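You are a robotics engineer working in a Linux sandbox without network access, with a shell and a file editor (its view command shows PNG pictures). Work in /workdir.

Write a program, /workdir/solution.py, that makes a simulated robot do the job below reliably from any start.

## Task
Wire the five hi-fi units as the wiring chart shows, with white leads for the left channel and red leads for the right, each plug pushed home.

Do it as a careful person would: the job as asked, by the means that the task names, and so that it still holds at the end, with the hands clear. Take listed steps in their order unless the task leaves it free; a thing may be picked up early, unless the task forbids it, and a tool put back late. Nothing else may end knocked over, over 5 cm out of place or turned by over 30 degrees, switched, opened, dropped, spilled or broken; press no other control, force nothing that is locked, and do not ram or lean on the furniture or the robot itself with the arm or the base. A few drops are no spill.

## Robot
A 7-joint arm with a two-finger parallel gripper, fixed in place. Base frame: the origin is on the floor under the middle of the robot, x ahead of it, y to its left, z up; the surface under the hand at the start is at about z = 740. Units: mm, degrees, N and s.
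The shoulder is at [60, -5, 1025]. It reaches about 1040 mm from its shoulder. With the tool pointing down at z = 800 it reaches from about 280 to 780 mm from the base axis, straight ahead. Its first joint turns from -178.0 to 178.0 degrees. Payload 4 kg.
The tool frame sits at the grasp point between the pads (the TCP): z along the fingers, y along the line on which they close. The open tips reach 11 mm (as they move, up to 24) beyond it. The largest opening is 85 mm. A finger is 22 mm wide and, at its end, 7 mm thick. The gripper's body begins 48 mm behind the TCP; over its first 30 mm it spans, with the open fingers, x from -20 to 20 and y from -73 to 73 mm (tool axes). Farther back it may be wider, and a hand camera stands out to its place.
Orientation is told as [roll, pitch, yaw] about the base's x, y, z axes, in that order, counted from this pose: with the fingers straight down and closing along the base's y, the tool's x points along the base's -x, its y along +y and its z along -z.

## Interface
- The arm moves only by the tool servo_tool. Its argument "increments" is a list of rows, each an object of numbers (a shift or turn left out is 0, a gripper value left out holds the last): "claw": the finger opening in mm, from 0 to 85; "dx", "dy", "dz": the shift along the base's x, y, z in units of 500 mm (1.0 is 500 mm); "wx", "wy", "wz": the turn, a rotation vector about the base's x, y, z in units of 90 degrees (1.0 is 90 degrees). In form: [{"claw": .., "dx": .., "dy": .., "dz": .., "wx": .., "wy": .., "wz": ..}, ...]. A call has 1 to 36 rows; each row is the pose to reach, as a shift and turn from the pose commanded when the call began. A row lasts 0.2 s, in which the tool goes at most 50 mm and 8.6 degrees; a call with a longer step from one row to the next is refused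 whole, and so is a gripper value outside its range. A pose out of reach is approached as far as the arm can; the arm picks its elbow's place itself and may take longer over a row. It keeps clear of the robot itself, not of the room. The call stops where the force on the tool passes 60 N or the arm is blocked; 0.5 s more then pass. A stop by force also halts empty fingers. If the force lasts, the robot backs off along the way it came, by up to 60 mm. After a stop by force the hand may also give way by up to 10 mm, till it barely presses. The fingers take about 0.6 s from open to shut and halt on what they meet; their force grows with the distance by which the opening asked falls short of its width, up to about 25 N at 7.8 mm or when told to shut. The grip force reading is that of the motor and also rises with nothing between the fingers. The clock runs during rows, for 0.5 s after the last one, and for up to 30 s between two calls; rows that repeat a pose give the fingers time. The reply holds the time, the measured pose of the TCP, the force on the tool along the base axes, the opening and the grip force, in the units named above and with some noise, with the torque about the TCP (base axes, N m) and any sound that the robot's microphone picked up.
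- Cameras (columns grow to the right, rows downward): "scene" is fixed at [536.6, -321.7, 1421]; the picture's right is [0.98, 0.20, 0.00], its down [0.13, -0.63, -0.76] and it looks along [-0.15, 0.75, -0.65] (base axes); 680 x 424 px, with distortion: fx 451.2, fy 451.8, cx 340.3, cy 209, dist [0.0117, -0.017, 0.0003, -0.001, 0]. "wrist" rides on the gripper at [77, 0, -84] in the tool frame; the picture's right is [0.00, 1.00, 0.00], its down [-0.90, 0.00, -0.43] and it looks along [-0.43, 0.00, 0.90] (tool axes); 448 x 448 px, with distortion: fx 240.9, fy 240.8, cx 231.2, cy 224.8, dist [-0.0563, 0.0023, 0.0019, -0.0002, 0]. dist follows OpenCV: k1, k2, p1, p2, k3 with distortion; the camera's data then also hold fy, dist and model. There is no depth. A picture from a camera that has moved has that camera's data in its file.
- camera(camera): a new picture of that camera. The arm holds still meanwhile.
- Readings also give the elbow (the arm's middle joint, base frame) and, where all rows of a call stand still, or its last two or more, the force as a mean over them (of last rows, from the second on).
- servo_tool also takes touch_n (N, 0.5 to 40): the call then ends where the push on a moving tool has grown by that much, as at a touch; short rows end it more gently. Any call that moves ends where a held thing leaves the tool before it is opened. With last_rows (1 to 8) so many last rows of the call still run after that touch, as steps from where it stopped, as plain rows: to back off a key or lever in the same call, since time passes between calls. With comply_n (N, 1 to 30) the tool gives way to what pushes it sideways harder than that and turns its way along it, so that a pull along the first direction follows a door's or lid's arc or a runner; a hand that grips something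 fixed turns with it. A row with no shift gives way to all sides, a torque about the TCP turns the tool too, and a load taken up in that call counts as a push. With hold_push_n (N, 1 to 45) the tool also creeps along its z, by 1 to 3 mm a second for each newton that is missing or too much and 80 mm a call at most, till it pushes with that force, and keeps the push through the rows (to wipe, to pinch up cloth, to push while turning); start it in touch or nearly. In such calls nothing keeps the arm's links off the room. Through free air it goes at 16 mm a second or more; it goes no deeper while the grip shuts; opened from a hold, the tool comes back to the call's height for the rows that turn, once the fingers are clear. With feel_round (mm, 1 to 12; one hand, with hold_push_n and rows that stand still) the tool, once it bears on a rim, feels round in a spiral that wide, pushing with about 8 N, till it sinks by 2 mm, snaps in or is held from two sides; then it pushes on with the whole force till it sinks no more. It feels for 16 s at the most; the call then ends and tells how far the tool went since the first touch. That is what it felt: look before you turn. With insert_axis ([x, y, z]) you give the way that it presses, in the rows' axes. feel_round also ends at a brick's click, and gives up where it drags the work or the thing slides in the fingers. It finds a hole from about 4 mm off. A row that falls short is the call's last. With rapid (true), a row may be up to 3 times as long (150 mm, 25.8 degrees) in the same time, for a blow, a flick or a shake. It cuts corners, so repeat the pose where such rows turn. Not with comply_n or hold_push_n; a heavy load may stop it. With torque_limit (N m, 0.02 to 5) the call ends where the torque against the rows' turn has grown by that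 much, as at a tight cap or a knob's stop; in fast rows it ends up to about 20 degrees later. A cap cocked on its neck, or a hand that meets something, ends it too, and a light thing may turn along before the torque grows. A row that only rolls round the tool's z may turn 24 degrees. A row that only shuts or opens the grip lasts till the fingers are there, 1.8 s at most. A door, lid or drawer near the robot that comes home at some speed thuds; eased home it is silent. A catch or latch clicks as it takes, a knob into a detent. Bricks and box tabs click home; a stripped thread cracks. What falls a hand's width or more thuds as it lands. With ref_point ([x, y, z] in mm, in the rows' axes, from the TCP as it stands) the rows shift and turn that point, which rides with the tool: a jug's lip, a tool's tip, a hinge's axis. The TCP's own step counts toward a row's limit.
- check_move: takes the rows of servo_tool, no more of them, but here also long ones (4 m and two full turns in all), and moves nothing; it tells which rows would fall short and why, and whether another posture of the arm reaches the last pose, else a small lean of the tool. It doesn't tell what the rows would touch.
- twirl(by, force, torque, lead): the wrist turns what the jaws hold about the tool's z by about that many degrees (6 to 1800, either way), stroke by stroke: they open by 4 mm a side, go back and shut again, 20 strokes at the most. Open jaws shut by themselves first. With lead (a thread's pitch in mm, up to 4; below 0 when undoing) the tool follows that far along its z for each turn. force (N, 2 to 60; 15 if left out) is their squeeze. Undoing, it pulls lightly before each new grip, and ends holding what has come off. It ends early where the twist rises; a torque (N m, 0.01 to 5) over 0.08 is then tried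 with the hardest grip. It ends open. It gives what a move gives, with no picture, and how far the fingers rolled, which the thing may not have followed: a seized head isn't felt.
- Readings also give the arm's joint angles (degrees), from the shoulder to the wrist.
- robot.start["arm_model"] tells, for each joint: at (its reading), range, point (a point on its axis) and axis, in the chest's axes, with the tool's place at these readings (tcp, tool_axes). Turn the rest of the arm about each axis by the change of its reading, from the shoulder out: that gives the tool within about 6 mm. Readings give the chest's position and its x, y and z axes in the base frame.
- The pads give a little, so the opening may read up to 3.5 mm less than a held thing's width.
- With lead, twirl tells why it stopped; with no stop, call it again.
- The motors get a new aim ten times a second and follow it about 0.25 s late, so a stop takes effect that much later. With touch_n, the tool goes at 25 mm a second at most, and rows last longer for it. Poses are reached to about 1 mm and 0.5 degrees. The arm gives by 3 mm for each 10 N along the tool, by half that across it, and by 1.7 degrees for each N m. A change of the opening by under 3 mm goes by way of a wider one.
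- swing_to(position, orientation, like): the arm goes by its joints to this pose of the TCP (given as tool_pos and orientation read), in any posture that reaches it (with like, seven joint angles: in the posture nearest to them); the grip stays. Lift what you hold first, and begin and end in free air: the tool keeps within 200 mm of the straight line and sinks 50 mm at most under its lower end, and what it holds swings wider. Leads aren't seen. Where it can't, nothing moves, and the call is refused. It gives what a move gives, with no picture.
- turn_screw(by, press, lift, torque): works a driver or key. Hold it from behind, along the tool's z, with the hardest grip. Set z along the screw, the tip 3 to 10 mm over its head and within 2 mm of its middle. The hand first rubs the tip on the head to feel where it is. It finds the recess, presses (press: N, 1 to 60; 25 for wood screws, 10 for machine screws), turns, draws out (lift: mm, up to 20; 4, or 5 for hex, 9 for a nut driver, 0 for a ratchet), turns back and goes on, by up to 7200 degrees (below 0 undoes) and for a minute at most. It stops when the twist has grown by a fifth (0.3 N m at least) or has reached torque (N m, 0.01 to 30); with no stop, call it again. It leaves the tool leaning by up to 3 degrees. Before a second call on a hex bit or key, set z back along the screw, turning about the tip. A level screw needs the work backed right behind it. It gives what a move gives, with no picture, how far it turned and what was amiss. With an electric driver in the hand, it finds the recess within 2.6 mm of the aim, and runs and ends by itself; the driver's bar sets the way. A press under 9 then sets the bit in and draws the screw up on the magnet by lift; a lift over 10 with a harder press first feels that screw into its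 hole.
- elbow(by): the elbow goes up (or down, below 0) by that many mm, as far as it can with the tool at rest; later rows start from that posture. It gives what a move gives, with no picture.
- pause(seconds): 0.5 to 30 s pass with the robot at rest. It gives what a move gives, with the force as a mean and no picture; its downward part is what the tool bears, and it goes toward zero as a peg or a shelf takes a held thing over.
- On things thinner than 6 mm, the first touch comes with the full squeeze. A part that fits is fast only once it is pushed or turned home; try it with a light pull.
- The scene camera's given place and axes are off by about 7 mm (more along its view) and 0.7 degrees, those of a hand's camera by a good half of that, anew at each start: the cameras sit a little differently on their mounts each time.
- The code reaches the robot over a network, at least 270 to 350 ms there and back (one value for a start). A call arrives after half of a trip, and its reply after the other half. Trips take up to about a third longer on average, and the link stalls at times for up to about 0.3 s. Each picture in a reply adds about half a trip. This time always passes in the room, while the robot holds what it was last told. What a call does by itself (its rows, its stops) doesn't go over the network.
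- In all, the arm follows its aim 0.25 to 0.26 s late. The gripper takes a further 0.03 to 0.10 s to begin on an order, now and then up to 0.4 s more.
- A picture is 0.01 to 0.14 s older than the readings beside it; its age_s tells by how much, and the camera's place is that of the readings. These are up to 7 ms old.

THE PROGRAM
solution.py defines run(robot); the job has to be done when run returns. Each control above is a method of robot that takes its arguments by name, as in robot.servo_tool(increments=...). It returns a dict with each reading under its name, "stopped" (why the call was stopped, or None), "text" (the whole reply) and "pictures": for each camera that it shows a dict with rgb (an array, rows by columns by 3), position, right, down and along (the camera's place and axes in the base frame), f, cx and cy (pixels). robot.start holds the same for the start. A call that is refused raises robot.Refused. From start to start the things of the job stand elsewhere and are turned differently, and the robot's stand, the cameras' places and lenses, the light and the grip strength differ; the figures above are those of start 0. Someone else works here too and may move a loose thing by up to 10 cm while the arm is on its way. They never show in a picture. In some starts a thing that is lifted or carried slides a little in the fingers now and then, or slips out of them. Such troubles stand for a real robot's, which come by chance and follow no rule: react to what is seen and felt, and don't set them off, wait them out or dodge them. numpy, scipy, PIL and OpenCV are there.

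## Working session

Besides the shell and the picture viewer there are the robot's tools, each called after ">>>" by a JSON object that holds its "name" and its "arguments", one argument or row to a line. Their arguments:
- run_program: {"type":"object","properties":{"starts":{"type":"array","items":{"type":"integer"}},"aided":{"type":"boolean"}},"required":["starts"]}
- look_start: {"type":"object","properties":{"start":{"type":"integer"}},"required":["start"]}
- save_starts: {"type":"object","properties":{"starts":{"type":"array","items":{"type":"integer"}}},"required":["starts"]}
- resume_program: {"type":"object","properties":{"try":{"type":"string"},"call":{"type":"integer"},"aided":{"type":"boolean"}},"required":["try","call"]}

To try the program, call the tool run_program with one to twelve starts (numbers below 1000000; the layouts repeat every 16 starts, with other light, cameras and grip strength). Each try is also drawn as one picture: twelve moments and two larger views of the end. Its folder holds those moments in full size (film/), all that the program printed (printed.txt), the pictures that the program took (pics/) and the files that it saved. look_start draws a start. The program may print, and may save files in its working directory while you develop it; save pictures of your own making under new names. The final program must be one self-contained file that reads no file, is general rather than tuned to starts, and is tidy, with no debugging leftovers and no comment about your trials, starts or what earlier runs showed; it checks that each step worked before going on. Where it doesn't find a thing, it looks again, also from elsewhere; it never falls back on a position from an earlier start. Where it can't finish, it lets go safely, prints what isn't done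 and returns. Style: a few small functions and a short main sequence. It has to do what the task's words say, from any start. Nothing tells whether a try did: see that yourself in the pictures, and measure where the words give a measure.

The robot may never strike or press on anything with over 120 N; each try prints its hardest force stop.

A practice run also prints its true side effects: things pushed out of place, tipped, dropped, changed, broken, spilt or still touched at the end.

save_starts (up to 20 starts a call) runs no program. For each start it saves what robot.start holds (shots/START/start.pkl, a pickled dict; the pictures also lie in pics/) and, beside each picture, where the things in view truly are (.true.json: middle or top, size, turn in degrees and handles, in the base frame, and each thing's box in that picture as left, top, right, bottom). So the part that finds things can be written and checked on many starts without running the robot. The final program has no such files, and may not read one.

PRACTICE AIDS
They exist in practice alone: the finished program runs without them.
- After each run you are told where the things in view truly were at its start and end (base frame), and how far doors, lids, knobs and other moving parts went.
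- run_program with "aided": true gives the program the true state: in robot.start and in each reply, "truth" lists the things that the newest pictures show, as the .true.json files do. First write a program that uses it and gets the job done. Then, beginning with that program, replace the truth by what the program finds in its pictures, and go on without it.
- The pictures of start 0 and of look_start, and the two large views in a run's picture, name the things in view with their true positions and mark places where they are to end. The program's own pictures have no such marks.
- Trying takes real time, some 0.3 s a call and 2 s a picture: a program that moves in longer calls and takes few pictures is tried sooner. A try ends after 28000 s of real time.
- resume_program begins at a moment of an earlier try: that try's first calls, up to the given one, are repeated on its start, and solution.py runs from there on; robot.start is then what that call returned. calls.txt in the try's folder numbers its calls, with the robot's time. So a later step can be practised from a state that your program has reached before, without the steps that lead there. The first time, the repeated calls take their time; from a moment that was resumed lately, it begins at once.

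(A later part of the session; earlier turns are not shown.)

>>> {"name": "run_program", "arguments": {
  "starts": [4800,4801,4802,4803,4804,4805,4806,4807,4808,4809,4810,4811]
}}

```text
start 4800: the program ran to its end; ended at 909 s after 497 calls; force stops 0; side effects: none; picture: runs/030_start4800/film.png
truly, at the start (base frame, mm): white jack lead middle [288.0, 383.0, 743.0]; white jack plug middle [354.0, 488.0, 747.0], turned 139.0 degrees; white jack plug middle [384.0, 462.0, 747.0], turned 139.0 degrees; red jack lead middle [342.0, 338.0, 743.0]; red jack plug middle [413.0, 440.0, 747.0], turned 137.0 degrees; red jack plug middle [442.0, 412.0, 747.0], turned 135.0 degrees; white jack lead middle [171.0, 574.0, 743.0]; white jack plug middle [257.0, 664.0, 747.0], turned 127.0 degrees; white jack plug middle [281.0, 632.0, 747.0], turned 127.0 degrees; red jack lead middle [224.0, 463.0, 743.0]; red jack plug middle [298.0, 562.0, 747.0], turned 134.0 degrees; red jack plug middle [326.0, 533.0, 747.0], turned 134.0 degrees; white jack lead middle [357.0, 255.0, 743.0]; white jack plug middle [436.0, 348.0, 747.0], turned 134.0 degrees; white jack plug middle [461.0, 322.0, 747.0], turned 127.0 degrees; red jack lead middle [495.0, 236.0, 743.0]
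truly, at the end (base frame, mm): white jack lead middle [331.0, 468.0, 757.0]; white jack plug middle [381.0, 588.0, 774.0], turned 135.0 degrees; white jack plug middle [445.0, 523.0, 774.0], turned 134.0 degrees; red jack lead middle [350.0, 449.0, 757.0]; red jack plug middle [402.0, 567.0, 774.0], turned 135.0 degrees; red jack plug middle [467.0, 502.0, 774.0], turned 135.0 degrees; white jack lead middle [330.0, 494.0, 764.0]; white jack plug middle [316.0, 653.0, 774.0], turned 135.0 degrees; white jack plug middle [488.0, 481.0, 774.0], turned 135.0 degrees; red jack lead middle [350.0, 475.0, 763.0]; red jack plug middle [337.0, 631.0, 774.0], turned 136.0 degrees; red jack plug middle [509.0, 460.0, 774.0], turned 134.0 degrees; white jack lead middle [515.0, 294.0, 760.0]; white jack plug middle [530.0, 438.0, 774.0], turned 135.0 degrees; white jack plug middle [660.0, 309.0, 774.0], turned 135.0 degrees; red jack lead middle [536.0, 273.0, 757.0]
All sixteen plugs are home.

start 4801: the program ran to its end; ended at 924 s after 495 calls; force stops 0; side effects: none; picture: runs/030_start4801/film.png
truly, at the start (base frame, mm): white jack lead middle [340.0, 245.0, 743.0]; white jack plug middle [424.0, 337.0, 747.0], turned 128.0 degrees; white jack plug middle [449.0, 306.0, 747.0], turned 128.0 degrees; red jack lead middle [430.0, 208.0, 743.0]; red jack plug middle [504.0, 308.0, 747.0], turned 134.0 degrees; red jack plug middle [532.0, 279.0, 747.0], turned 134.0 degrees; white jack lead middle [186.0, 297.0, 743.0]; white jack plug middle [265.0, 394.0, 747.0], turned 131.0 degrees; white jack plug middle [292.0, 364.0, 747.0], turned 131.0 degrees; red jack lead middle [307.0, 349.0, 743.0]; red jack plug middle [373.0,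 457.0, 747.0], turned 124.0 degrees; red jack plug middle [395.0, 423.0, 747.0], turned 124.0 degrees; white jack lead middle [514.0, 149.0, 744.0]; white jack plug middle [578.0, 263.0, 747.0], turned 143.0 degrees; white jack plug middle [602.0, 227.0, 747.0], turned 144.0 degrees; red jack lead middle [540.0, 102.0, 744.0]
truly, at the end (base frame, mm): white jack lead middle [398.0, 330.0, 757.0]; white jack plug middle [451.0, 447.0, 774.0], turned 135.0 degrees; white jack plug middle [516.0, 382.0, 774.0], turned 135.0 degrees; red jack lead middle [419.0, 309.0, 757.0]; red jack plug middle [473.0, 425.0, 774.0], turned 135.0 degrees; red jack plug middle [537.0, 361.0, 774.0], turned 134.0 degrees; white jack lead middle [401.0, 352.0, 763.0]; white jack plug middle [387.0, 511.0, 774.0], turned 135.0 degrees; white jack plug middle [559.0, 339.0, 774.0], turned 135.0 degrees; red jack lead middle [431.0, 326.0, 762.0]; red jack plug middle [408.0, 490.0, 774.0], turned 136.0 degrees; red jack plug middle [580.0, 318.0, 774.0], turned 135.0 degrees; white jack lead middle [586.0, 153.0, 758.0]; white jack plug middle [601.0, 297.0, 774.0], turned 135.0 degrees; white jack plug middle [730.0, 168.0, 774.0], turned 134.0 degrees; red jack lead middle [609.0, 134.0, 759.0]
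All sixteen plugs are home.

start 4802: the program ran to its end; ended at 849 s after 471 calls; force stops 0; side effects: none; picture: runs/030_start4802/film.png
truly, at the start (base frame, mm): white jack lead middle [357.0, -96.0, 743.0]; white jack plug middle [478.0, -66.0, 747.0], turned 95.0 degrees; white jack plug middle [481.0, -106.0, 747.0], turned 95.0 degrees; red jack lead middle [405.0, -167.0, 743.0]; red jack plug middle [527.0, -144.0, 747.0], turned 91.0 degrees; red jack plug middle [528.0, -184.0, 747.0], turned 91.0 degrees; white jack lead middle [338.0, 118.0, 743.0]; white jack plug middle [463.0, 116.0, 747.0], turned 79.0 degrees; white jack plug middle [455.0, 76.0, 747.0], turned 79.0 degrees; red jack lead middle [404.0, -31.0, 743.0]; red jack plug middle [513.0, 28.0, 747.0], turned 109.0 degrees; red jack plug middle [526.0, -10.0, 747.0], turned 109.0 degrees; white jack lead middle [369.0, -236.0, 743.0]; white jack plug middle [492.0, -216.0, 747.0], turned 90.0 degrees; white jack plug middle [492.0, -256.0, 747.0], turned 90.0 degrees; red jack lead middle [391.0, -296.0, 743.0]
truly, at the end (base frame, mm): white jack lead middle [465.0, -49.0, 757.0]; white jack plug middle [585.0, -3.0, 774.0], turned 90.0 degrees; white jack plug middle [585.0, -95.0, 774.0], turned 89.0 degrees; red jack lead middle [465.0, -79.0, 757.0]; red jack plug middle [585.0, -33.0, 774.0], turned 90.0 degrees; red jack plug middle [585.0, -125.0, 774.0], turned 89.0 degrees; white jack lead middle [483.0, -34.0, 763.0]; white jack plug middle [585.0, 88.0, 774.0], turned 90.0 degrees; white jack plug middle [585.0, -155.0, 774.0], turned 90.0 degrees; red jack lead middle [483.0, -61.0, 763.0]; red jack plug middle [585.0, 58.0, 774.0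], turned 90.0 degrees; red jack plug middle [585.0, -184.0, 774.0], turned 89.0 degrees; white jack lead middle [473.0, -306.0, 759.0]; white jack plug middle [585.0, -215.0, 774.0], turned 90.0 degrees; white jack plug middle [585.0, -398.0, 774.0], turned 90.0 degrees; red jack lead middle [473.0, -336.0, 757.0]
All sixteen plugs are home.

start 4803: the program ran to its end; ended at 1359 s after 771 calls; force stops 0; side effects: none; picture: runs/030_start4803/film.png
truly, at the start (base frame, mm): white jack lead middle [304.0, 32.0, 743.0]; white jack plug middle [427.0, 48.0, 747.0], turned 89.0 degrees; white jack plug middle [426.0, 8.0, 747.0], turned 88.0 degrees; red jack lead middle [285.0, -56.0, 743.0]; red jack plug middle [407.0, -32.0, 747.0], turned 91.0 degrees; red jack plug middle [408.0, -73.0, 747.0], turned 91.0 degrees; white jack lead middle [338.0, 169.0, 743.0]; white jack plug middle [443.0, 236.0, 747.0], turned 114.0 degrees; white jack plug middle [459.0, 199.0, 747.0], turned 111.0 degrees; red jack lead middle [301.0, 51.0, 748.0]; red jack plug middle [409.0, 107.0, 747.0], turned -61.0 degrees; red jack plug middle [420.0, 63.0, 747.0], turned -88.0 degrees; white jack lead middle [330.0, -138.0, 743.0]; white jack plug middle [451.0, -108.0, 747.0], turned 95.0 degrees; white jack plug middle [454.0, -148.0, 747.0], turned 95.0 degrees; red jack lead middle [296.0, -239.0, 743.0]
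truly, at the end (base frame, mm): white jack lead middle [415.0, 51.0, 756.0]; white jack plug middle [535.0, 96.0, 774.0], turned 90.0 degrees; white jack plug middle [535.0, 5.0, 774.0], turned 90.0 degrees; red jack lead middle [418.0, 38.0, 758.0]; red jack plug middle [535.0, 66.0, 774.0], turned 90.0 degrees; red jack plug middle [535.0, -25.0, 774.0], turned 90.0 degrees; white jack lead middle [433.0, 68.0, 763.0]; white jack plug middle [535.0, 188.0, 774.0], turned 89.0 degrees; white jack plug middle [535.0, -55.0, 774.0], turned 89.0 degrees; red jack lead middle [443.0, 34.0, 766.0]; red jack plug middle [535.0, 158.0, 774.0], turned -90.0 degrees; red jack plug middle [535.0, -85.0, 774.0], turned -91.0 degrees; white jack lead middle [422.0, -205.0, 758.0]; white jack plug middle [535.0, -115.0, 774.0], turned 90.0 degrees; white jack plug middle [535.0, -298.0, 774.0], turned 89.0 degrees; red jack lead middle [423.0, -240.0, 761.0]
Trying again: the fingers do not hold the right thing.
Trying again: the fingers do not hold the right thing.
All sixteen plugs are home.

start 4804: the program ran to its end; ended at 990 s after 526 calls; force stops 0; side effects: none; picture: runs/030_start4804/film.png
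truly, at the start (base frame, mm): white jack lead middle [281.0, 297.0, 743.0]; white jack plug middle [347.0, 403.0, 747.0], turned 139.0 degrees; white jack plug middle [377.0, 377.0, 747.0], turned 139.0 degrees; red jack lead middle [367.0, 271.0, 743.0]; red jack plug middle [436.0, 374.0, 747.0], turned 137.0 degrees; red jack plug middle [466.0, 346.0, 747.0], turned 137.0 degrees; white jack lead middle [96.0, 425.0, 743.0]; white jack plug middle [208.0, 478.0, 747.0], turned 106.0 degrees; white jack plug middle [219.0, 439.0, 747.0], turned 106.0 degrees; red jack lead middle [233.0, 413.0, 743.0]; red jack plug middle [293.0, 524.0, 747.0], turned 133.0 degrees; red jack plug middle [321.0, 495.0, 747.0], turned 133.0 degrees; white jack lead middle [402.0, 205.0, 743.0]; white jack plug middle [475.0, 306.0, 747.0], turned 135.0 degrees; white jack plug middle [503.0, 277.0, 747.0], turned 135.0 degrees; red jack lead middle [473.0, 195.0, 743.0]
truly, at the end (base frame, mm): white jack lead middle [327.0, 401.0, 757.0]; white jack plug middle [381.0, 517.0, 774.0], turned 135.0 degrees; white jack plug middle [445.0, 453.0, 774.0], turned 134.0 degrees; red jack lead middle [348.0, 379.0, 757.0]; red jack plug middle [402.0, 496.0, 774.0], turned 135.0 degrees; red jack plug middle [466.0, 431.0, 774.0], turned 134.0 degrees; white jack lead middle [329.0, 424.0, 763.0]; white jack plug middle [316.0, 582.0, 774.0], turned 135.0 degrees; white jack plug middle [488.0, 410.0, 774.0], turned 135.0 degrees; red jack lead middle [356.0, 399.0, 762.0]; red jack plug middle [337.0, 561.0, 774.0], turned 136.0 degrees; red jack plug middle [509.0, 389.0, 774.0], turned 134.0 degrees; white jack lead middle [515.0, 223.0, 760.0]; white jack plug middle [530.0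, 368.0, 774.0], turned 135.0 degrees; white jack plug middle [660.0, 238.0, 774.0], turned 135.0 degrees; red jack lead middle [536.0, 202.0, 757.0]
All sixteen plugs are home.

start 4805: the program ran to its end; ended at 926 s after 533 calls; force stops 0; side effects: none; picture: runs/030_start4805/film.png
truly, at the start (base frame, mm): white jack lead middle [354.0, -57.0, 743.0]; white jack plug middle [478.0, -58.0, 747.0], turned 81.0 degrees; white jack plug middle [472.0, -97.0, 747.0], turned 81.0 degrees; red jack lead middle [432.0, -134.0, 743.0]; red jack plug middle [556.0, -140.0, 747.0], turned 77.0 degrees; red jack plug middle [548.0, -180.0, 747.0], turned 78.0 degrees; white jack lead middle [431.0, 154.0, 743.0]; white jack plug middle [551.0, 122.0, 747.0], turned 66.0 degrees; white jack plug middle [535.0, 85.0, 747.0], turned 66.0 degrees; red jack lead middle [343.0, 33.0, 743.0]; red jack plug middle [468.0, 28.0, 747.0], turned 78.0 degrees; red jack plug middle [459.0, -12.0, 747.0], turned 78.0 degrees; white jack lead middle [330.0, -237.0, 743.0]; white jack plug middle [453.0, -218.0, 747.0], turned 90.0 degrees; white jack plug middle [453.0, -258.0, 747.0], turned 90.0 degrees; red jack lead middle [422.0, -276.0, 746.0]
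truly, at the end (base frame, mm): white jack lead middle [465.0, -53.0, 757.0]; white jack plug middle [585.0, -3.0, 774.0], turned 90.0 degrees; white jack plug middle [585.0, -95.0, 774.0], turned 89.0 degrees; red jack lead middle [465.0, -79.0, 757.0]; red jack plug middle [585.0, -33.0, 774.0], turned 90.0 degrees; red jack plug middle [585.0, -125.0, 774.0], turned 89.0 degrees; white jack lead middle [483.0, -34.0, 764.0]; white jack plug middle [585.0, 88.0, 774.0], turned 90.0 degrees; white jack plug middle [585.0, -155.0, 774.0], turned 90.0 degrees; red jack lead middle [483.0, -61.0, 763.0]; red jack plug middle [585.0, 58.0, 774.0], turned 90.0 degrees; red jack plug middle [585.0, -184.0, 774.0], turned 89.0 degrees; white jack lead middle [472.0, -306.0, 758.0]; white jack plug middle [585.0, -215.0, 774.0], turned 90.0 degrees; white jack plug middle [585.0, -397.0, 774.0], turned 89.0 degrees; red jack lead middle [472.0, -336.0, 763.0]
All sixteen plugs are home.

start 4806: the program ran to its end; ended at 929 s after 520 calls; force stops 0; side effects: none; picture: runs/030_start4806/film.png
truly, at the start (base frame, mm): white jack lead middle [392.0, -130.0, 743.0]; white jack plug middle [515.0, -117.0, 747.0], turned 87.0 degrees; white jack plug middle [513.0, -157.0, 747.0], turned 87.0 degrees; red jack lead middle [382.0, -210.0, 743.0]; red jack plug middle [505.0, -190.0, 747.0], turned 90.0 degrees; red jack plug middle [505.0, -230.0, 747.0], turned 90.0 degrees; white jack lead middle [332.0, -23.0, 745.0]; white jack plug middle [429.0, 62.0, 747.0], turned 127.0 degrees; white jack plug middle [444.0, 18.0, 747.0], turned 123.0 degrees; red jack lead middle [415.0, 11.0, 743.0]; red jack plug middle [539.0, 15.0, 747.0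], turned 82.0 degrees; red jack plug middle [534.0, -24.0, 747.0], turned 83.0 degrees; white jack lead middle [342.0, -289.0, 743.0]; white jack plug middle [465.0, -277.0, 747.0], turned 86.0 degrees; white jack plug middle [463.0, -317.0, 747.0], turned 86.0 degrees; red jack lead middle [393.0, -372.0, 743.0]
truly, at the end (base frame, mm): white jack lead middle [465.0, -103.0, 757.0]; white jack plug middle [585.0, -53.0, 774.0], turned 90.0 degrees; white jack plug middle [585.0, -145.0, 774.0], turned 90.0 degrees; red jack lead middle [465.0, -129.0, 757.0]; red jack plug middle [585.0, -83.0, 774.0], turned 90.0 degrees; red jack plug middle [585.0, -175.0, 774.0], turned 90.0 degrees; white jack lead middle [483.0, -84.0, 764.0]; white jack plug middle [585.0, 38.0, 774.0], turned 90.0 degrees; white jack plug middle [585.0, -205.0, 774.0], turned 90.0 degrees; red jack lead middle [482.0, -113.0, 762.0]; red jack plug middle [585.0, 8.0, 774.0], turned 90.0 degrees; red jack plug middle [585.0, -235.0, 774.0], turned 89.0 degrees; white jack lead middle [473.0, -355.0, 756.0]; white jack plug middle [585.0, -265.0, 774.0], turned 89.0 degrees; white jack plug middle [585.0, -448.0, 774.0], turned 89.0 degrees; red jack lead middle [472.0, -386.0, 759.0]
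All sixteen plugs are home.

start 4807: the program ran to its end; ended at 981 s after 520 calls; force stops 0; side effects: none; picture: runs/030_start4807/film.png
truly, at the start (base frame, mm): white jack lead middle [309.0, -76.0, 743.0]; white jack plug middle [433.0, -64.0, 747.0], turned 87.0 degrees; white jack plug middle [430.0, -104.0, 747.0], turned 87.0 degrees; red jack lead middle [303.0, -144.0, 743.0]; red jack plug middle [427.0, -140.0, 747.0], turned 83.0 degrees; red jack plug middle [422.0, -180.0, 747.0], turned 83.0 degrees; white jack lead middle [347.0, 135.0, 743.0]; white jack plug middle [469.0, 110.0, 747.0], turned 69.0 degrees; white jack plug middle [455.0, 72.0, 747.0], turned 69.0 degrees; red jack lead middle [353.0, -3.0, 743.0]; red jack plug middle [474.0, 25.0, 747.0], turned 94.0 degrees; red jack plug middle [477.0, -15.0, 747.0], turned 94.0 degrees; white jack lead middle [345.0, -254.0, 743.0]; white jack plug middle [466.0, -222.0, 747.0], turned 95.0 degrees; white jack plug middle [470.0, -262.0, 747.0], turned 95.0 degrees; red jack lead middle [361.0, -330.0, 743.0]
truly, at the end (base frame, mm): white jack lead middle [415.0, -51.0, 757.0]; white jack plug middle [535.0, -3.0, 774.0], turned 90.0 degrees; white jack plug middle [535.0, -95.0, 774.0], turned 90.0 degrees; red jack lead middle [415.0, -79.0, 757.0]; red jack plug middle [535.0, -33.0, 774.0], turned 90.0 degrees; red jack plug middle [535.0, -125.0, 774.0], turned 90.0 degrees; white jack lead middle [433.0, -33.0, 763.0]; white jack plug middle [535.0, 88.0, 774.0], turned 90.0 degrees; white jack plug middle [535.0, -154.0, 774.0], turned 89.0 degrees; red jack lead middle [432.0, -60.0, 764.0]; red jack plug middle [535.0, 58.0, 774.0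], turned 90.0 degrees; red jack plug middle [535.0, -184.0, 774.0], turned 89.0 degrees; white jack lead middle [423.0, -305.0, 757.0]; white jack plug middle [535.0, -215.0, 774.0], turned 89.0 degrees; white jack plug middle [535.0, -397.0, 774.0], turned 89.0 degrees; red jack lead middle [422.0, -335.0, 762.0]
All sixteen plugs are home.

start 4808: the program ran to its end; ended at 1005 s after 649 calls; force stops 0; side effects: none; picture: runs/030_start4808/film.png
truly, at the start (base frame, mm): white jack lead middle [409.0, -112.0, 743.0]; white jack plug middle [534.0, -109.0, 747.0], turned 82.0 degrees; white jack plug middle [528.0, -148.0, 747.0], turned 82.0 degrees; red jack lead middle [352.0, -226.0, 743.0]; red jack plug middle [473.0, -197.0, 747.0], turned 94.0 degrees; red jack plug middle [476.0, -237.0, 747.0], turned 94.0 degrees; white jack lead middle [314.0, 25.0, 743.0]; white jack plug middle [437.0, 44.0, 747.0], turned 89.0 degrees; white jack plug middle [437.0, 4.0, 747.0], turned 89.0 degrees; red jack lead middle [434.0, -17.0, 743.0]; red jack plug middle [550.0, 33.0, 747.0], turned 88.0 degrees; red jack plug middle [549.0, -7.0, 747.0], turned 88.0 degrees; white jack lead middle [380.0, -296.0, 743.0]; white jack plug middle [502.0, -271.0, 747.0], turned 92.0 degrees; white jack plug middle [504.0, -311.0, 747.0], turned 92.0 degrees; red jack lead middle [362.0, -372.0, 743.0]
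truly, at the end (base frame, mm): white jack lead middle [465.0, -98.0, 755.0]; white jack plug middle [585.0, -53.0, 774.0], turned 90.0 degrees; white jack plug middle [585.0, -145.0, 774.0], turned 89.0 degrees; red jack lead middle [464.0, -129.0, 759.0]; red jack plug middle [585.0, -83.0, 774.0], turned 90.0 degrees; red jack plug middle [585.0, -175.0, 774.0], turned 89.0 degrees; white jack lead middle [483.0, -84.0, 764.0]; white jack plug middle [585.0, 38.0, 774.0], turned 90.0 degrees; white jack plug middle [585.0, -205.0, 774.0], turned 90.0 degrees; red jack lead middle [485.0, -118.0, 761.0]; red jack plug middle [585.0, 8.0, 774.0], turned 90.0 degrees; red jack plug middle [585.0, -234.0, 774.0], turned 89.0 degrees; white jack lead middle [473.0, -356.0, 757.0]; white jack plug middle [585.0, -265.0, 774.0], turned 90.0 degrees; white jack plug middle [585.0, -447.0, 774.0], turned 89.0 degrees; red jack lead middle [472.0, -388.0, 761.0]
All sixteen plugs are home.

start 4809: the program ran to its end; ended at 1014 s after 587 calls; force stops 0; side effects: none; picture: runs/030_start4809/film.png
truly, at the start (base frame, mm): white jack lead middle [284.0, -322.0, 743.0]; white jack plug middle [384.0, -395.0, 747.0], turned 44.0 degrees; white jack plug middle [355.0, -423.0, 747.0], turned 44.0 degrees; red jack lead middle [263.0, -404.0, 743.0]; red jack plug middle [354.0, -489.0, 747.0], turned 37.0 degrees; red jack plug middle [322.0, -514.0, 747.0], turned 37.0 degrees; white jack lead middle [550.0, -234.0, 743.0]; white jack plug middle [645.0, -318.0, 747.0], turned 30.0 degrees; white jack plug middle [610.0, -338.0, 747.0], turned 30.0 degrees; red jack lead middle [439.0, -264.0, 743.0]; red jack plug middle [499.0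, -373.0, 747.0], turned 19.0 degrees; red jack plug middle [461.0, -386.0, 747.0], turned 19.0 degrees; white jack lead middle [170.0, -449.0, 743.0]; white jack plug middle [272.0, -520.0, 747.0], turned 46.0 degrees; white jack plug middle [244.0, -549.0, 747.0], turned 46.0 degrees; red jack lead middle [114.0, -497.0, 743.0]
truly, at the end (base frame, mm): white jack lead middle [363.0, -365.0, 757.0]; white jack plug middle [482.0, -416.0, 774.0], turned 44.0 degrees; white jack plug middle [417.0, -481.0, 774.0], turned 44.0 degrees; red jack lead middle [342.0, -385.0, 757.0]; red jack plug middle [461.0, -437.0, 774.0], turned 45.0 degrees; red jack plug middle [396.0, -502.0, 774.0], turned 44.0 degrees; white jack lead middle [385.0, -368.0, 765.0]; white jack plug middle [547.0, -351.0, 774.0], turned 45.0 degrees; white jack plug middle [375.0, -523.0, 774.0], turned 45.0 degrees; red jack lead middle [369.0, -385.0, 763.0]; red jack plug middle [525.0, -373.0, 774.0], turned 45.0 degrees; red jack plug middle [354.0, -544.0, 774.0], turned 44.0 degrees; white jack lead middle [189.0, -550.0, 758.0]; white jack plug middle [332.0, -565.0, 774.0], turned 44.0 degrees; white jack plug middle [203.0, -695.0, 774.0], turned 44.0 degrees; red jack lead middle [167.0, -571.0, 762.0]
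All sixteen plugs are home.

start 4810: the program ran to its end; ended at 844 s after 483 calls; force stops 0; side effects: none; picture: runs/030_start4810/film.png
truly, at the start (base frame, mm): white jack lead middle [358.0, 322.0, 743.0]; white jack plug middle [435.0, 420.0, 747.0], turned 132.0 degrees; white jack plug middle [462.0, 391.0, 747.0], turned 132.0 degrees; red jack lead middle [378.0, 237.0, 743.0]; red jack plug middle [461.0, 331.0, 747.0], turned 129.0 degrees; red jack plug middle [486.0, 300.0, 747.0], turned 129.0 degrees; white jack lead middle [144.0, 399.0, 743.0]; white jack plug middle [249.0, 467.0, 747.0], turned 114.0 degrees; white jack plug middle [265.0, 430.0, 747.0], turned 114.0 degrees; red jack lead middle [291.0, 384.0, 743.0]; red jack plug middle [372.0, 478.0, 747.0], turned 130.0 degrees; red jack plug middle [398.0, 447.0, 747.0], turned 130.0 degrees; white jack lead middle [440.0, 155.0, 743.0]; white jack plug middle [511.0, 258.0, 747.0], turned 136.0 degrees; white jack plug middle [540.0, 230.0, 747.0], turned 136.0 degrees; red jack lead middle [497.0, 115.0, 743.0]
truly, at the end (base frame, mm): white jack lead middle [363.0, 365.0, 757.0]; white jack plug middle [416.0, 482.0, 774.0], turned 135.0 degrees; white jack plug middle [481.0, 417.0, 774.0], turned 135.0 degrees; red jack lead middle [382.0, 346.0, 757.0]; red jack plug middle [437.0, 461.0, 774.0], turned 135.0 degrees; red jack plug middle [502.0, 396.0, 774.0], turned 135.0 degrees; white jack lead middle [366.0, 388.0, 763.0]; white jack plug middle [351.0, 547.0, 774.0], turned 135.0 degrees; white jack plug middle [523.0, 375.0, 774.0], turned 135.0 degrees; red jack lead middle [385.0, 368.0, 763.0]; red jack plug middle [373.0,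 525.0, 774.0], turned 136.0 degrees; red jack plug middle [544.0, 354.0, 774.0], turned 134.0 degrees; white jack lead middle [552.0, 187.0, 758.0]; white jack plug middle [566.0, 332.0, 774.0], turned 135.0 degrees; white jack plug middle [695.0, 203.0, 774.0], turned 135.0 degrees; red jack lead middle [570.0, 172.0, 760.0]
All sixteen plugs are home.

start 4811: the program ran to its end; ended at 1304 s after 782 calls; force stops 0; side effects: none; picture: runs/030_start4811/film.png
truly, at the start (base frame, mm): white jack lead middle [267.0, 361.0, 744.0]; white jack plug middle [344.0, 458.0, 747.0], turned 137.0 degrees; white jack plug middle [368.0, 431.0, 747.0], turned 133.0 degrees; red jack lead middle [365.0, 346.0, 743.0]; red jack plug middle [441.0, 445.0, 747.0], turned 133.0 degrees; red jack plug middle [468.0, 415.0, 747.0], turned 133.0 degrees; white jack lead middle [121.0, 542.0, 743.0]; white jack plug middle [220.0, 618.0, 747.0], turned 118.0 degrees; white jack plug middle [239.0, 582.0, 747.0], turned 118.0 degrees; red jack lead middle [249.0, 409.0, 744.0]; red jack plug middle [285.0, 527.0, 747.0], turned 153.0 degrees; red jack plug middle [322.0, 510.0, 747.0], turned 152.0 degrees; white jack lead middle [408.0, 257.0, 743.0]; white jack plug middle [469.0, 365.0, 747.0], turned 141.0 degrees; white jack plug middle [500.0, 340.0, 747.0], turned 141.0 degrees; red jack lead middle [463.0, 230.0, 743.0]
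truly, at the end (base frame, mm): white jack lead middle [315.0, 490.0, 760.0]; white jack plug middle [381.0, 588.0, 774.0], turned 135.0 degrees; red jack lead middle [350.0, 449.0, 757.0]; red jack plug middle [402.0, 567.0, 774.0], turned 135.0 degrees; white jack lead middle [331.0, 493.0, 762.0]; white jack plug middle [316.0, 652.0, 774.0], turned 136.0 degrees; red jack lead middle [350.0, 473.0, 764.0]; red jack plug middle [337.0, 631.0, 774.0], turned 135.0 degrees; red jack plug middle [509.0, 460.0, 774.0], turned 134.0 degrees; white jack lead middle [515.0, 295.0, 758.0]; white jack plug middle [530.0, 438.0, 774.0], turned 135.0 degrees; white jack plug middle [660.0, 309.0, 774.0], turned 135.0 degrees; red jack lead middle [536.0, 273.0, 759.0]; red jack plug middle [552.0, 417.0, 774.0], turned 135.0 degrees; red jack plug middle [681.0, 288.0, 774.0], turned 135.0 degrees; white jack lead middle [577.0, 253.0, 757.0]
Trying again: the plug did not go in.
All sixteen plugs are home.
```

```bash
cd /workdir; cat dev/verify.py; python3 dev/verify.py v1.png 030_start480{0,1,2,3,4,5}; python3 dev/verify.py v2.png 030_start480{6,7,8,9} 030_start481{0,1}; ls runs/030_start4811; cmp solution.py dev/sol_final4.py && echo same
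```

```text
# verify.py out RUN... : the last views of each run, laid flat (left half, right half)
import sys,glob,json,cv2,numpy as np,importlib.util
spec=importlib.util.spec_from_file_location('S','/workdir/dev/sol_final1.py'); S=importlib.util.module_from_spec(spec); spec.loader.exec_module(S)
def load(j):
    p={k:(np.array(v) if isinstance(v,list) else v) for k,v in json.load(open(j)).items()}
    p['rgb']=cv2.imread(j[:-5]+'.png')[:,:,::-1].copy(); return p
rows=[]
for r in sys.argv[2:]:
    js=sorted((j for j in glob.glob(f'/workdir/runs/{r}/pics/*_wrist.json')),key=lambda j:int(j.split('/')[-1].split('_')[0]))
    ps=[load(j) for j in js[-7:]]
    d=ps[-1]['down']; yaw=S.heading(d); A=S.turn(yaw)
    # stations: the last four at x=-70 (y symmetric), or the last three at x=-150
    P=np.array([p['position'] for p in ps])@A
    if abs(P[-1,0]-P[-4,0])<15 and abs(abs(P[-1,1]-P[-4,1])-600)<20: o=[P[-4:,0].mean()+77+70,P[-4:,1].mean(),0]; use=ps
    else: o=[P[-1,0]+77+150,P[-3:,1].mean(),0]; use=ps[-3:]
    fr=S.Pose(A@o,A); vs=[S.View(p,fr) for p in use]
    parts=[]
    for y0,n,yc in ((320,420,165),(15,420,-150)):
        G=S.grid([35,y0,760.],[-0.8,0,0],[0,-0.8,0],350,n)
        v=min(vs,key=lambda v:abs(v.eye[1]-yc)+0.3*abs(v.eye[0]+150))
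        im=cv2.remap(v.picture['rgb'],v.project(G).astype(np.float32),None,cv2.INTER_CUBIC)
        im=np.clip(im*(105/np.median(im[200:])),0,255).astype(np.uint8); parts+=[im,np.zeros((350,4,3),np.uint8)]
    im=np.hstack(parts).copy(); cv2.putText(im,r,(4,340),0,.5,(255,255,0),1); rows.append(im)
if len(rows)%2: rows.append(rows[0]*0)
cv2.imwrite('/workdir/pics/'+sys.argv[1],np.vstack([np.hstack(rows[i:i+2]) for i in range(0,len(rows),2)])[:,:,::-1])
calls.txt
film
film.png
pics
printed.txt
solution.py
same
```

View /workdir/pics/v1.png

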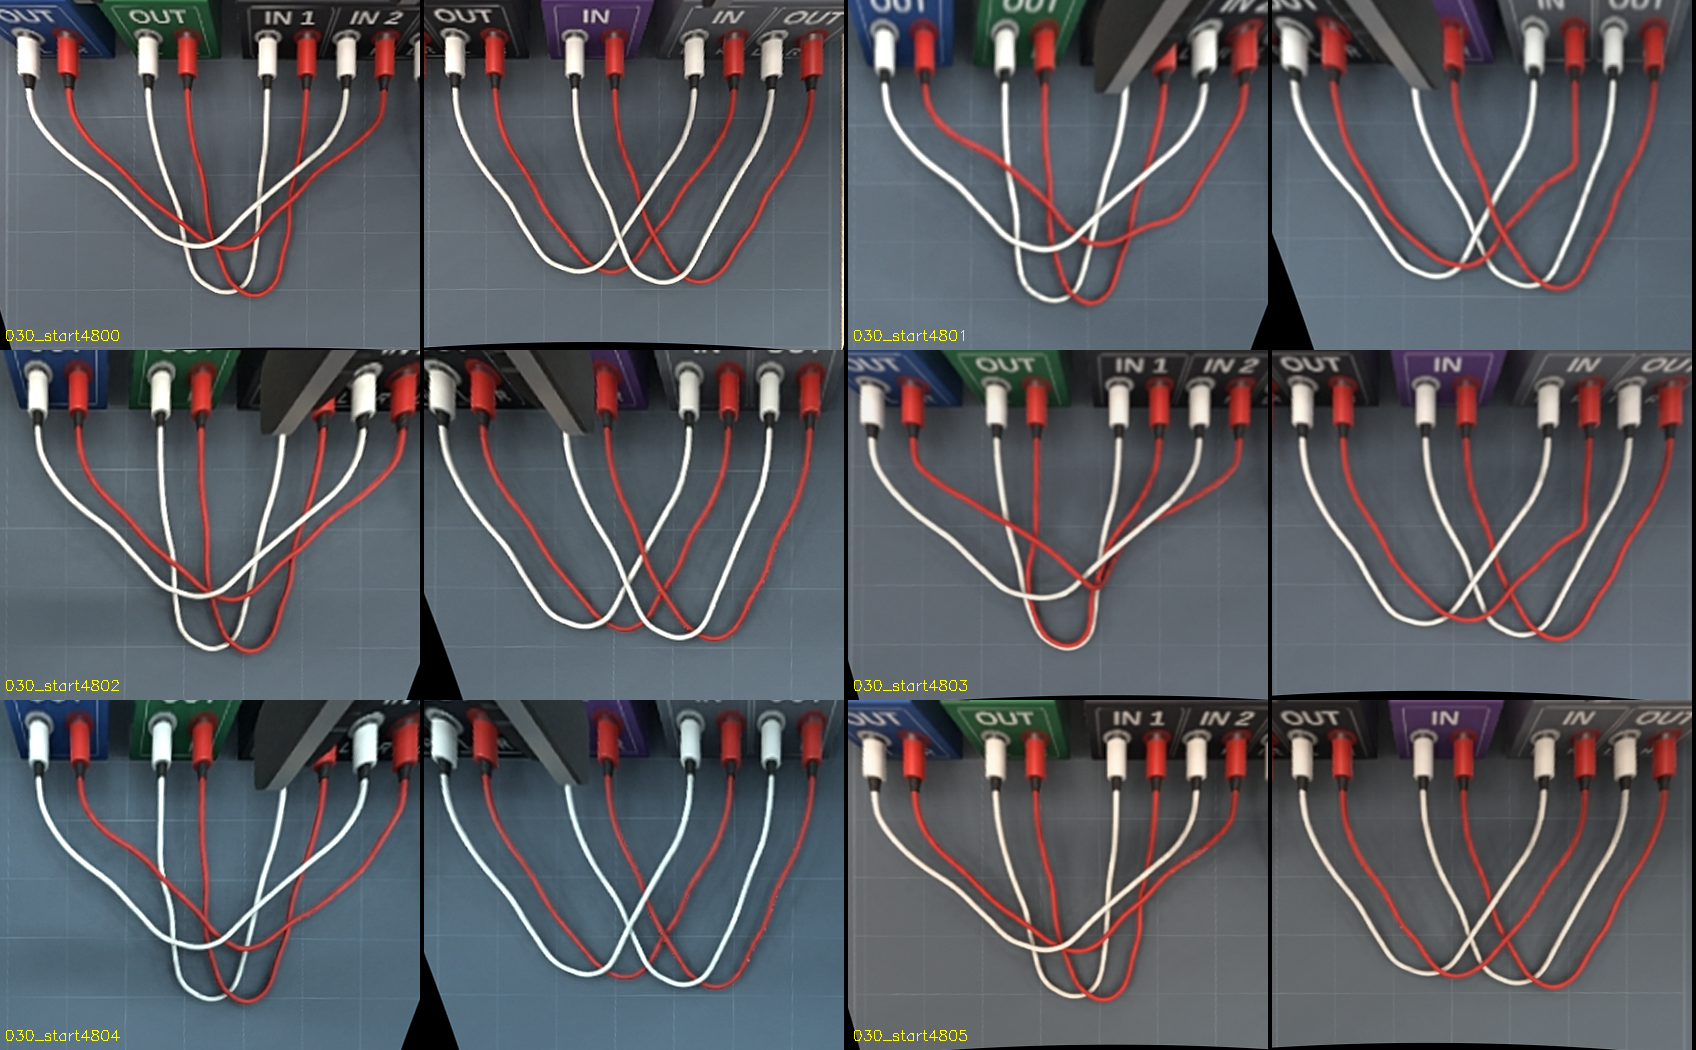

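View /workdir/pics/v2.png

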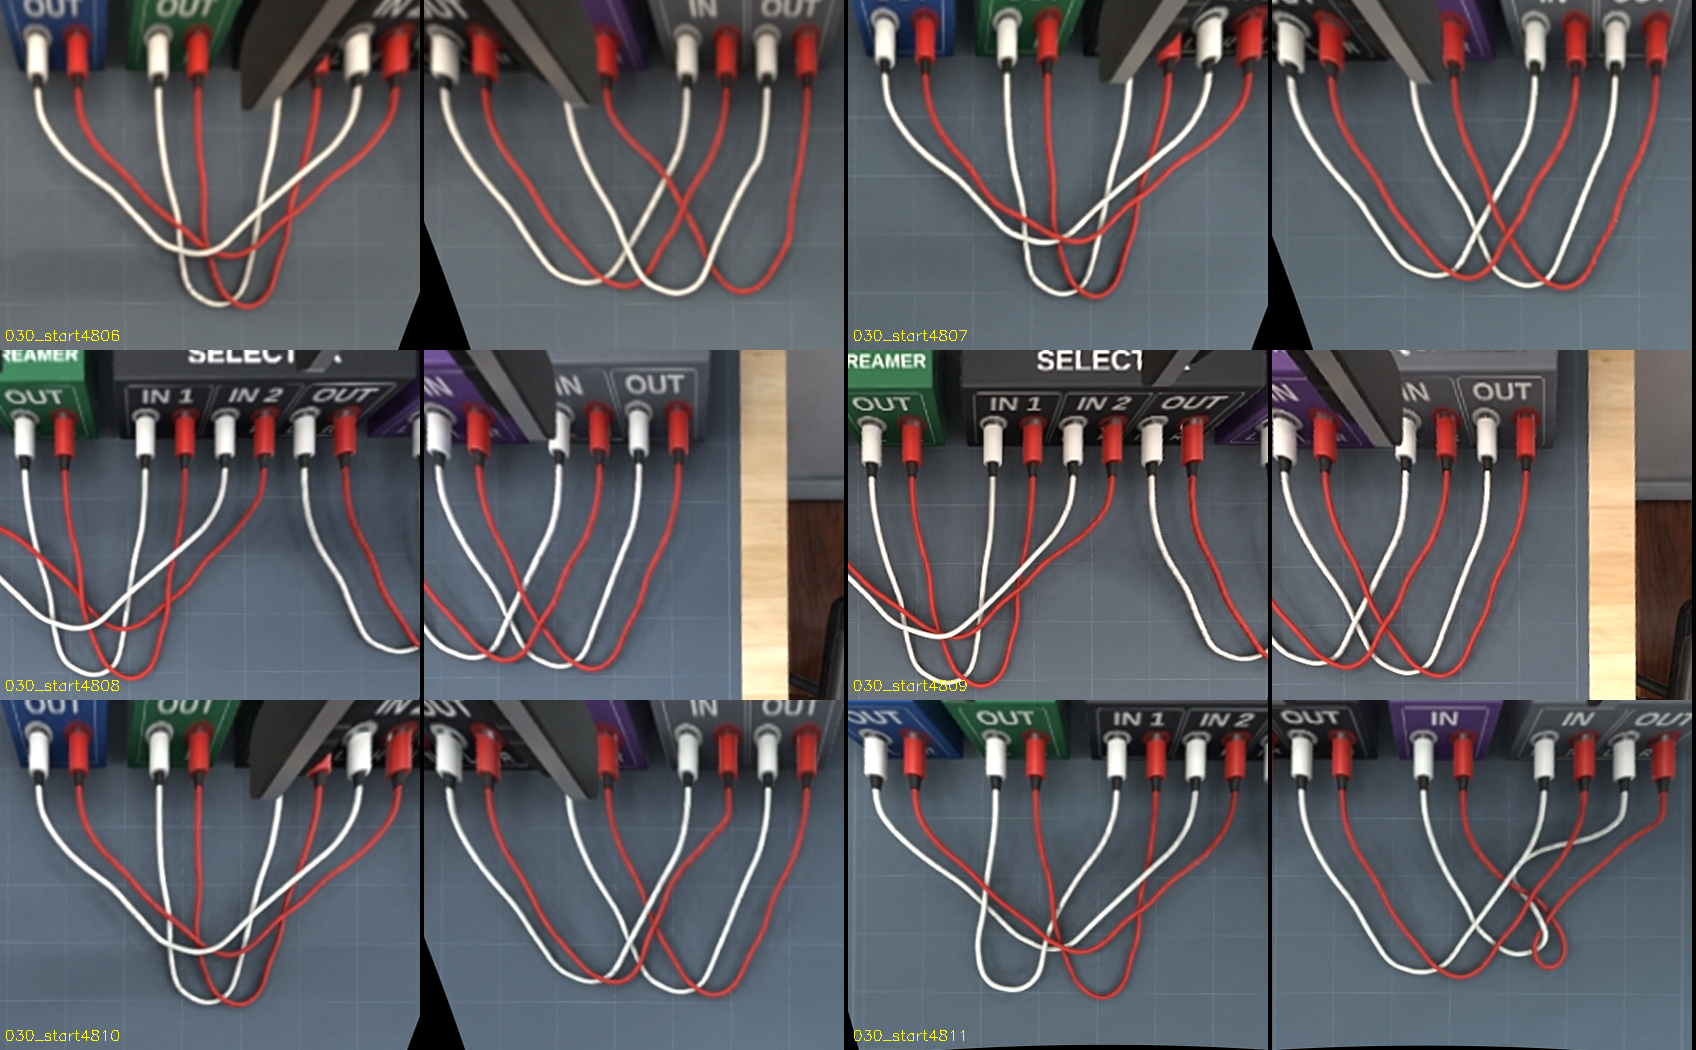

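```bash
cd /workdir && head -3 runs/030_start4803/calls.txt | cut -c1-250; cat dev/seq.py | head -30; python3 dev/seq.py 030_start4803 | cut -c1-1500; python3 dev/seq.py 030_start4811 | cut -c1-1500
```

```text
1 5.3 s servo_tool
2 17.8 s swing_to
3 18.1 s check_move
import sys,re
for r in sys.argv[1:]:
    L=[l.split() for l in open(f'/workdir/runs/{r}/calls.txt') if l[0].isdigit()]
    t=''.join({'servo_tool':'s','camera':'C','check_move':'k','swing_to':'W'}.get(l[3],'?') for l in L)
    print(r); 
    for i in range(0,min(len(t),900),100): print(i+1,t[i:i+100])
030_start4803
1 sWksCksCksCksCksCksCksCksCksCksCksCksCksCksCksCkksCkkkkssssssssksCksCksCkksCkssssssssssksCksCksCksCk
101 ssssCsssksCksCksCksCkssssCsssksCksCksCksCkssssCsssksCksCksCksCksssssCsssksCksCksCksCkssssCsssksCksCk
201 sCksCkssssCsssksCksCksCksCkkkssssssssksCksCksCkksCkssssssCsssksCksCksCksCkssssssksCksCksCksCksCksCks
301 CksCkssssssksCksCksCksCksCksCksCkssssssssksCksCksCkkkssssssssksCksCksCksCkssssCsssksCksCksCksCksssss
401 sssksCksCksCksCkssssssssssksCksCksCksCkssssCsssksCksCksCksCksCksCksCksCkssssCsCsssksCksCksCksCksCksC
501 ksCksCkssssCsssksCksCksCksCksCksCksCksCkssssCsssksCksCksCksCksCksCksCksCkssssssssksCksCksCksCksCksCk
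601 sCksCkssssCsssksCksCksCksCksCksCksCksCksssssCsssksCksCksCksCksCksCksCksCkssssssCsssksCksCksCksCksCks
701 CksCksCkkssssssssksCksCksCksCksCksCksCksCkssssCsssksCksCksCksCksCksCksC
030_start4811
1 sWksCksCksCksCksCksCksCksCksCksCksCksCksCksCksCksCkssssssssksCksCksCksCkssssCsssksCksCksCksCkssssssC
101 sssksCksCksCksCksCksCksCksCkkssssssssksCksCksCksCksCksCksCksCkssssCsssksCksCksCksCksCksCksCksCkssssC
201 sssksCksCksCksCksCksCksCksCkssssCsssksCksCksCksCksCksCksCksCkssssCsssksCksCksCksCksCksCksCksCkssssss
301 CsssksCksCksCksCksCksCksCksCkssssCsssksCksCksCksCksCksCksCksCkssssssssksCksCksCksCksCksCksCksCksssss
401 sssksCksCksCksCksCksCksCksCkssssCsssksCksCksCksCksCksCksCksCkssssCsssksCksCksCksCksCksCksCksCkssssss
501 CsssksCksCksCksCksCksCksCksCkssssCssCssCssCssCssCssssssssksCksCksCksCksCksCksCksCkssssssCsssksCksCks
601 CksCksCksCksCksCkssssssssksCksCksCksCksCksCksCksCkssssCsssksCksCksCksCksCksCksCksCksssssCsssksCksCks
701 CksCksCksCksCksCkssssssCsssksCksCksCksCksCksCksCksCksssssCsssksCksCksCksCksCksCksC
```

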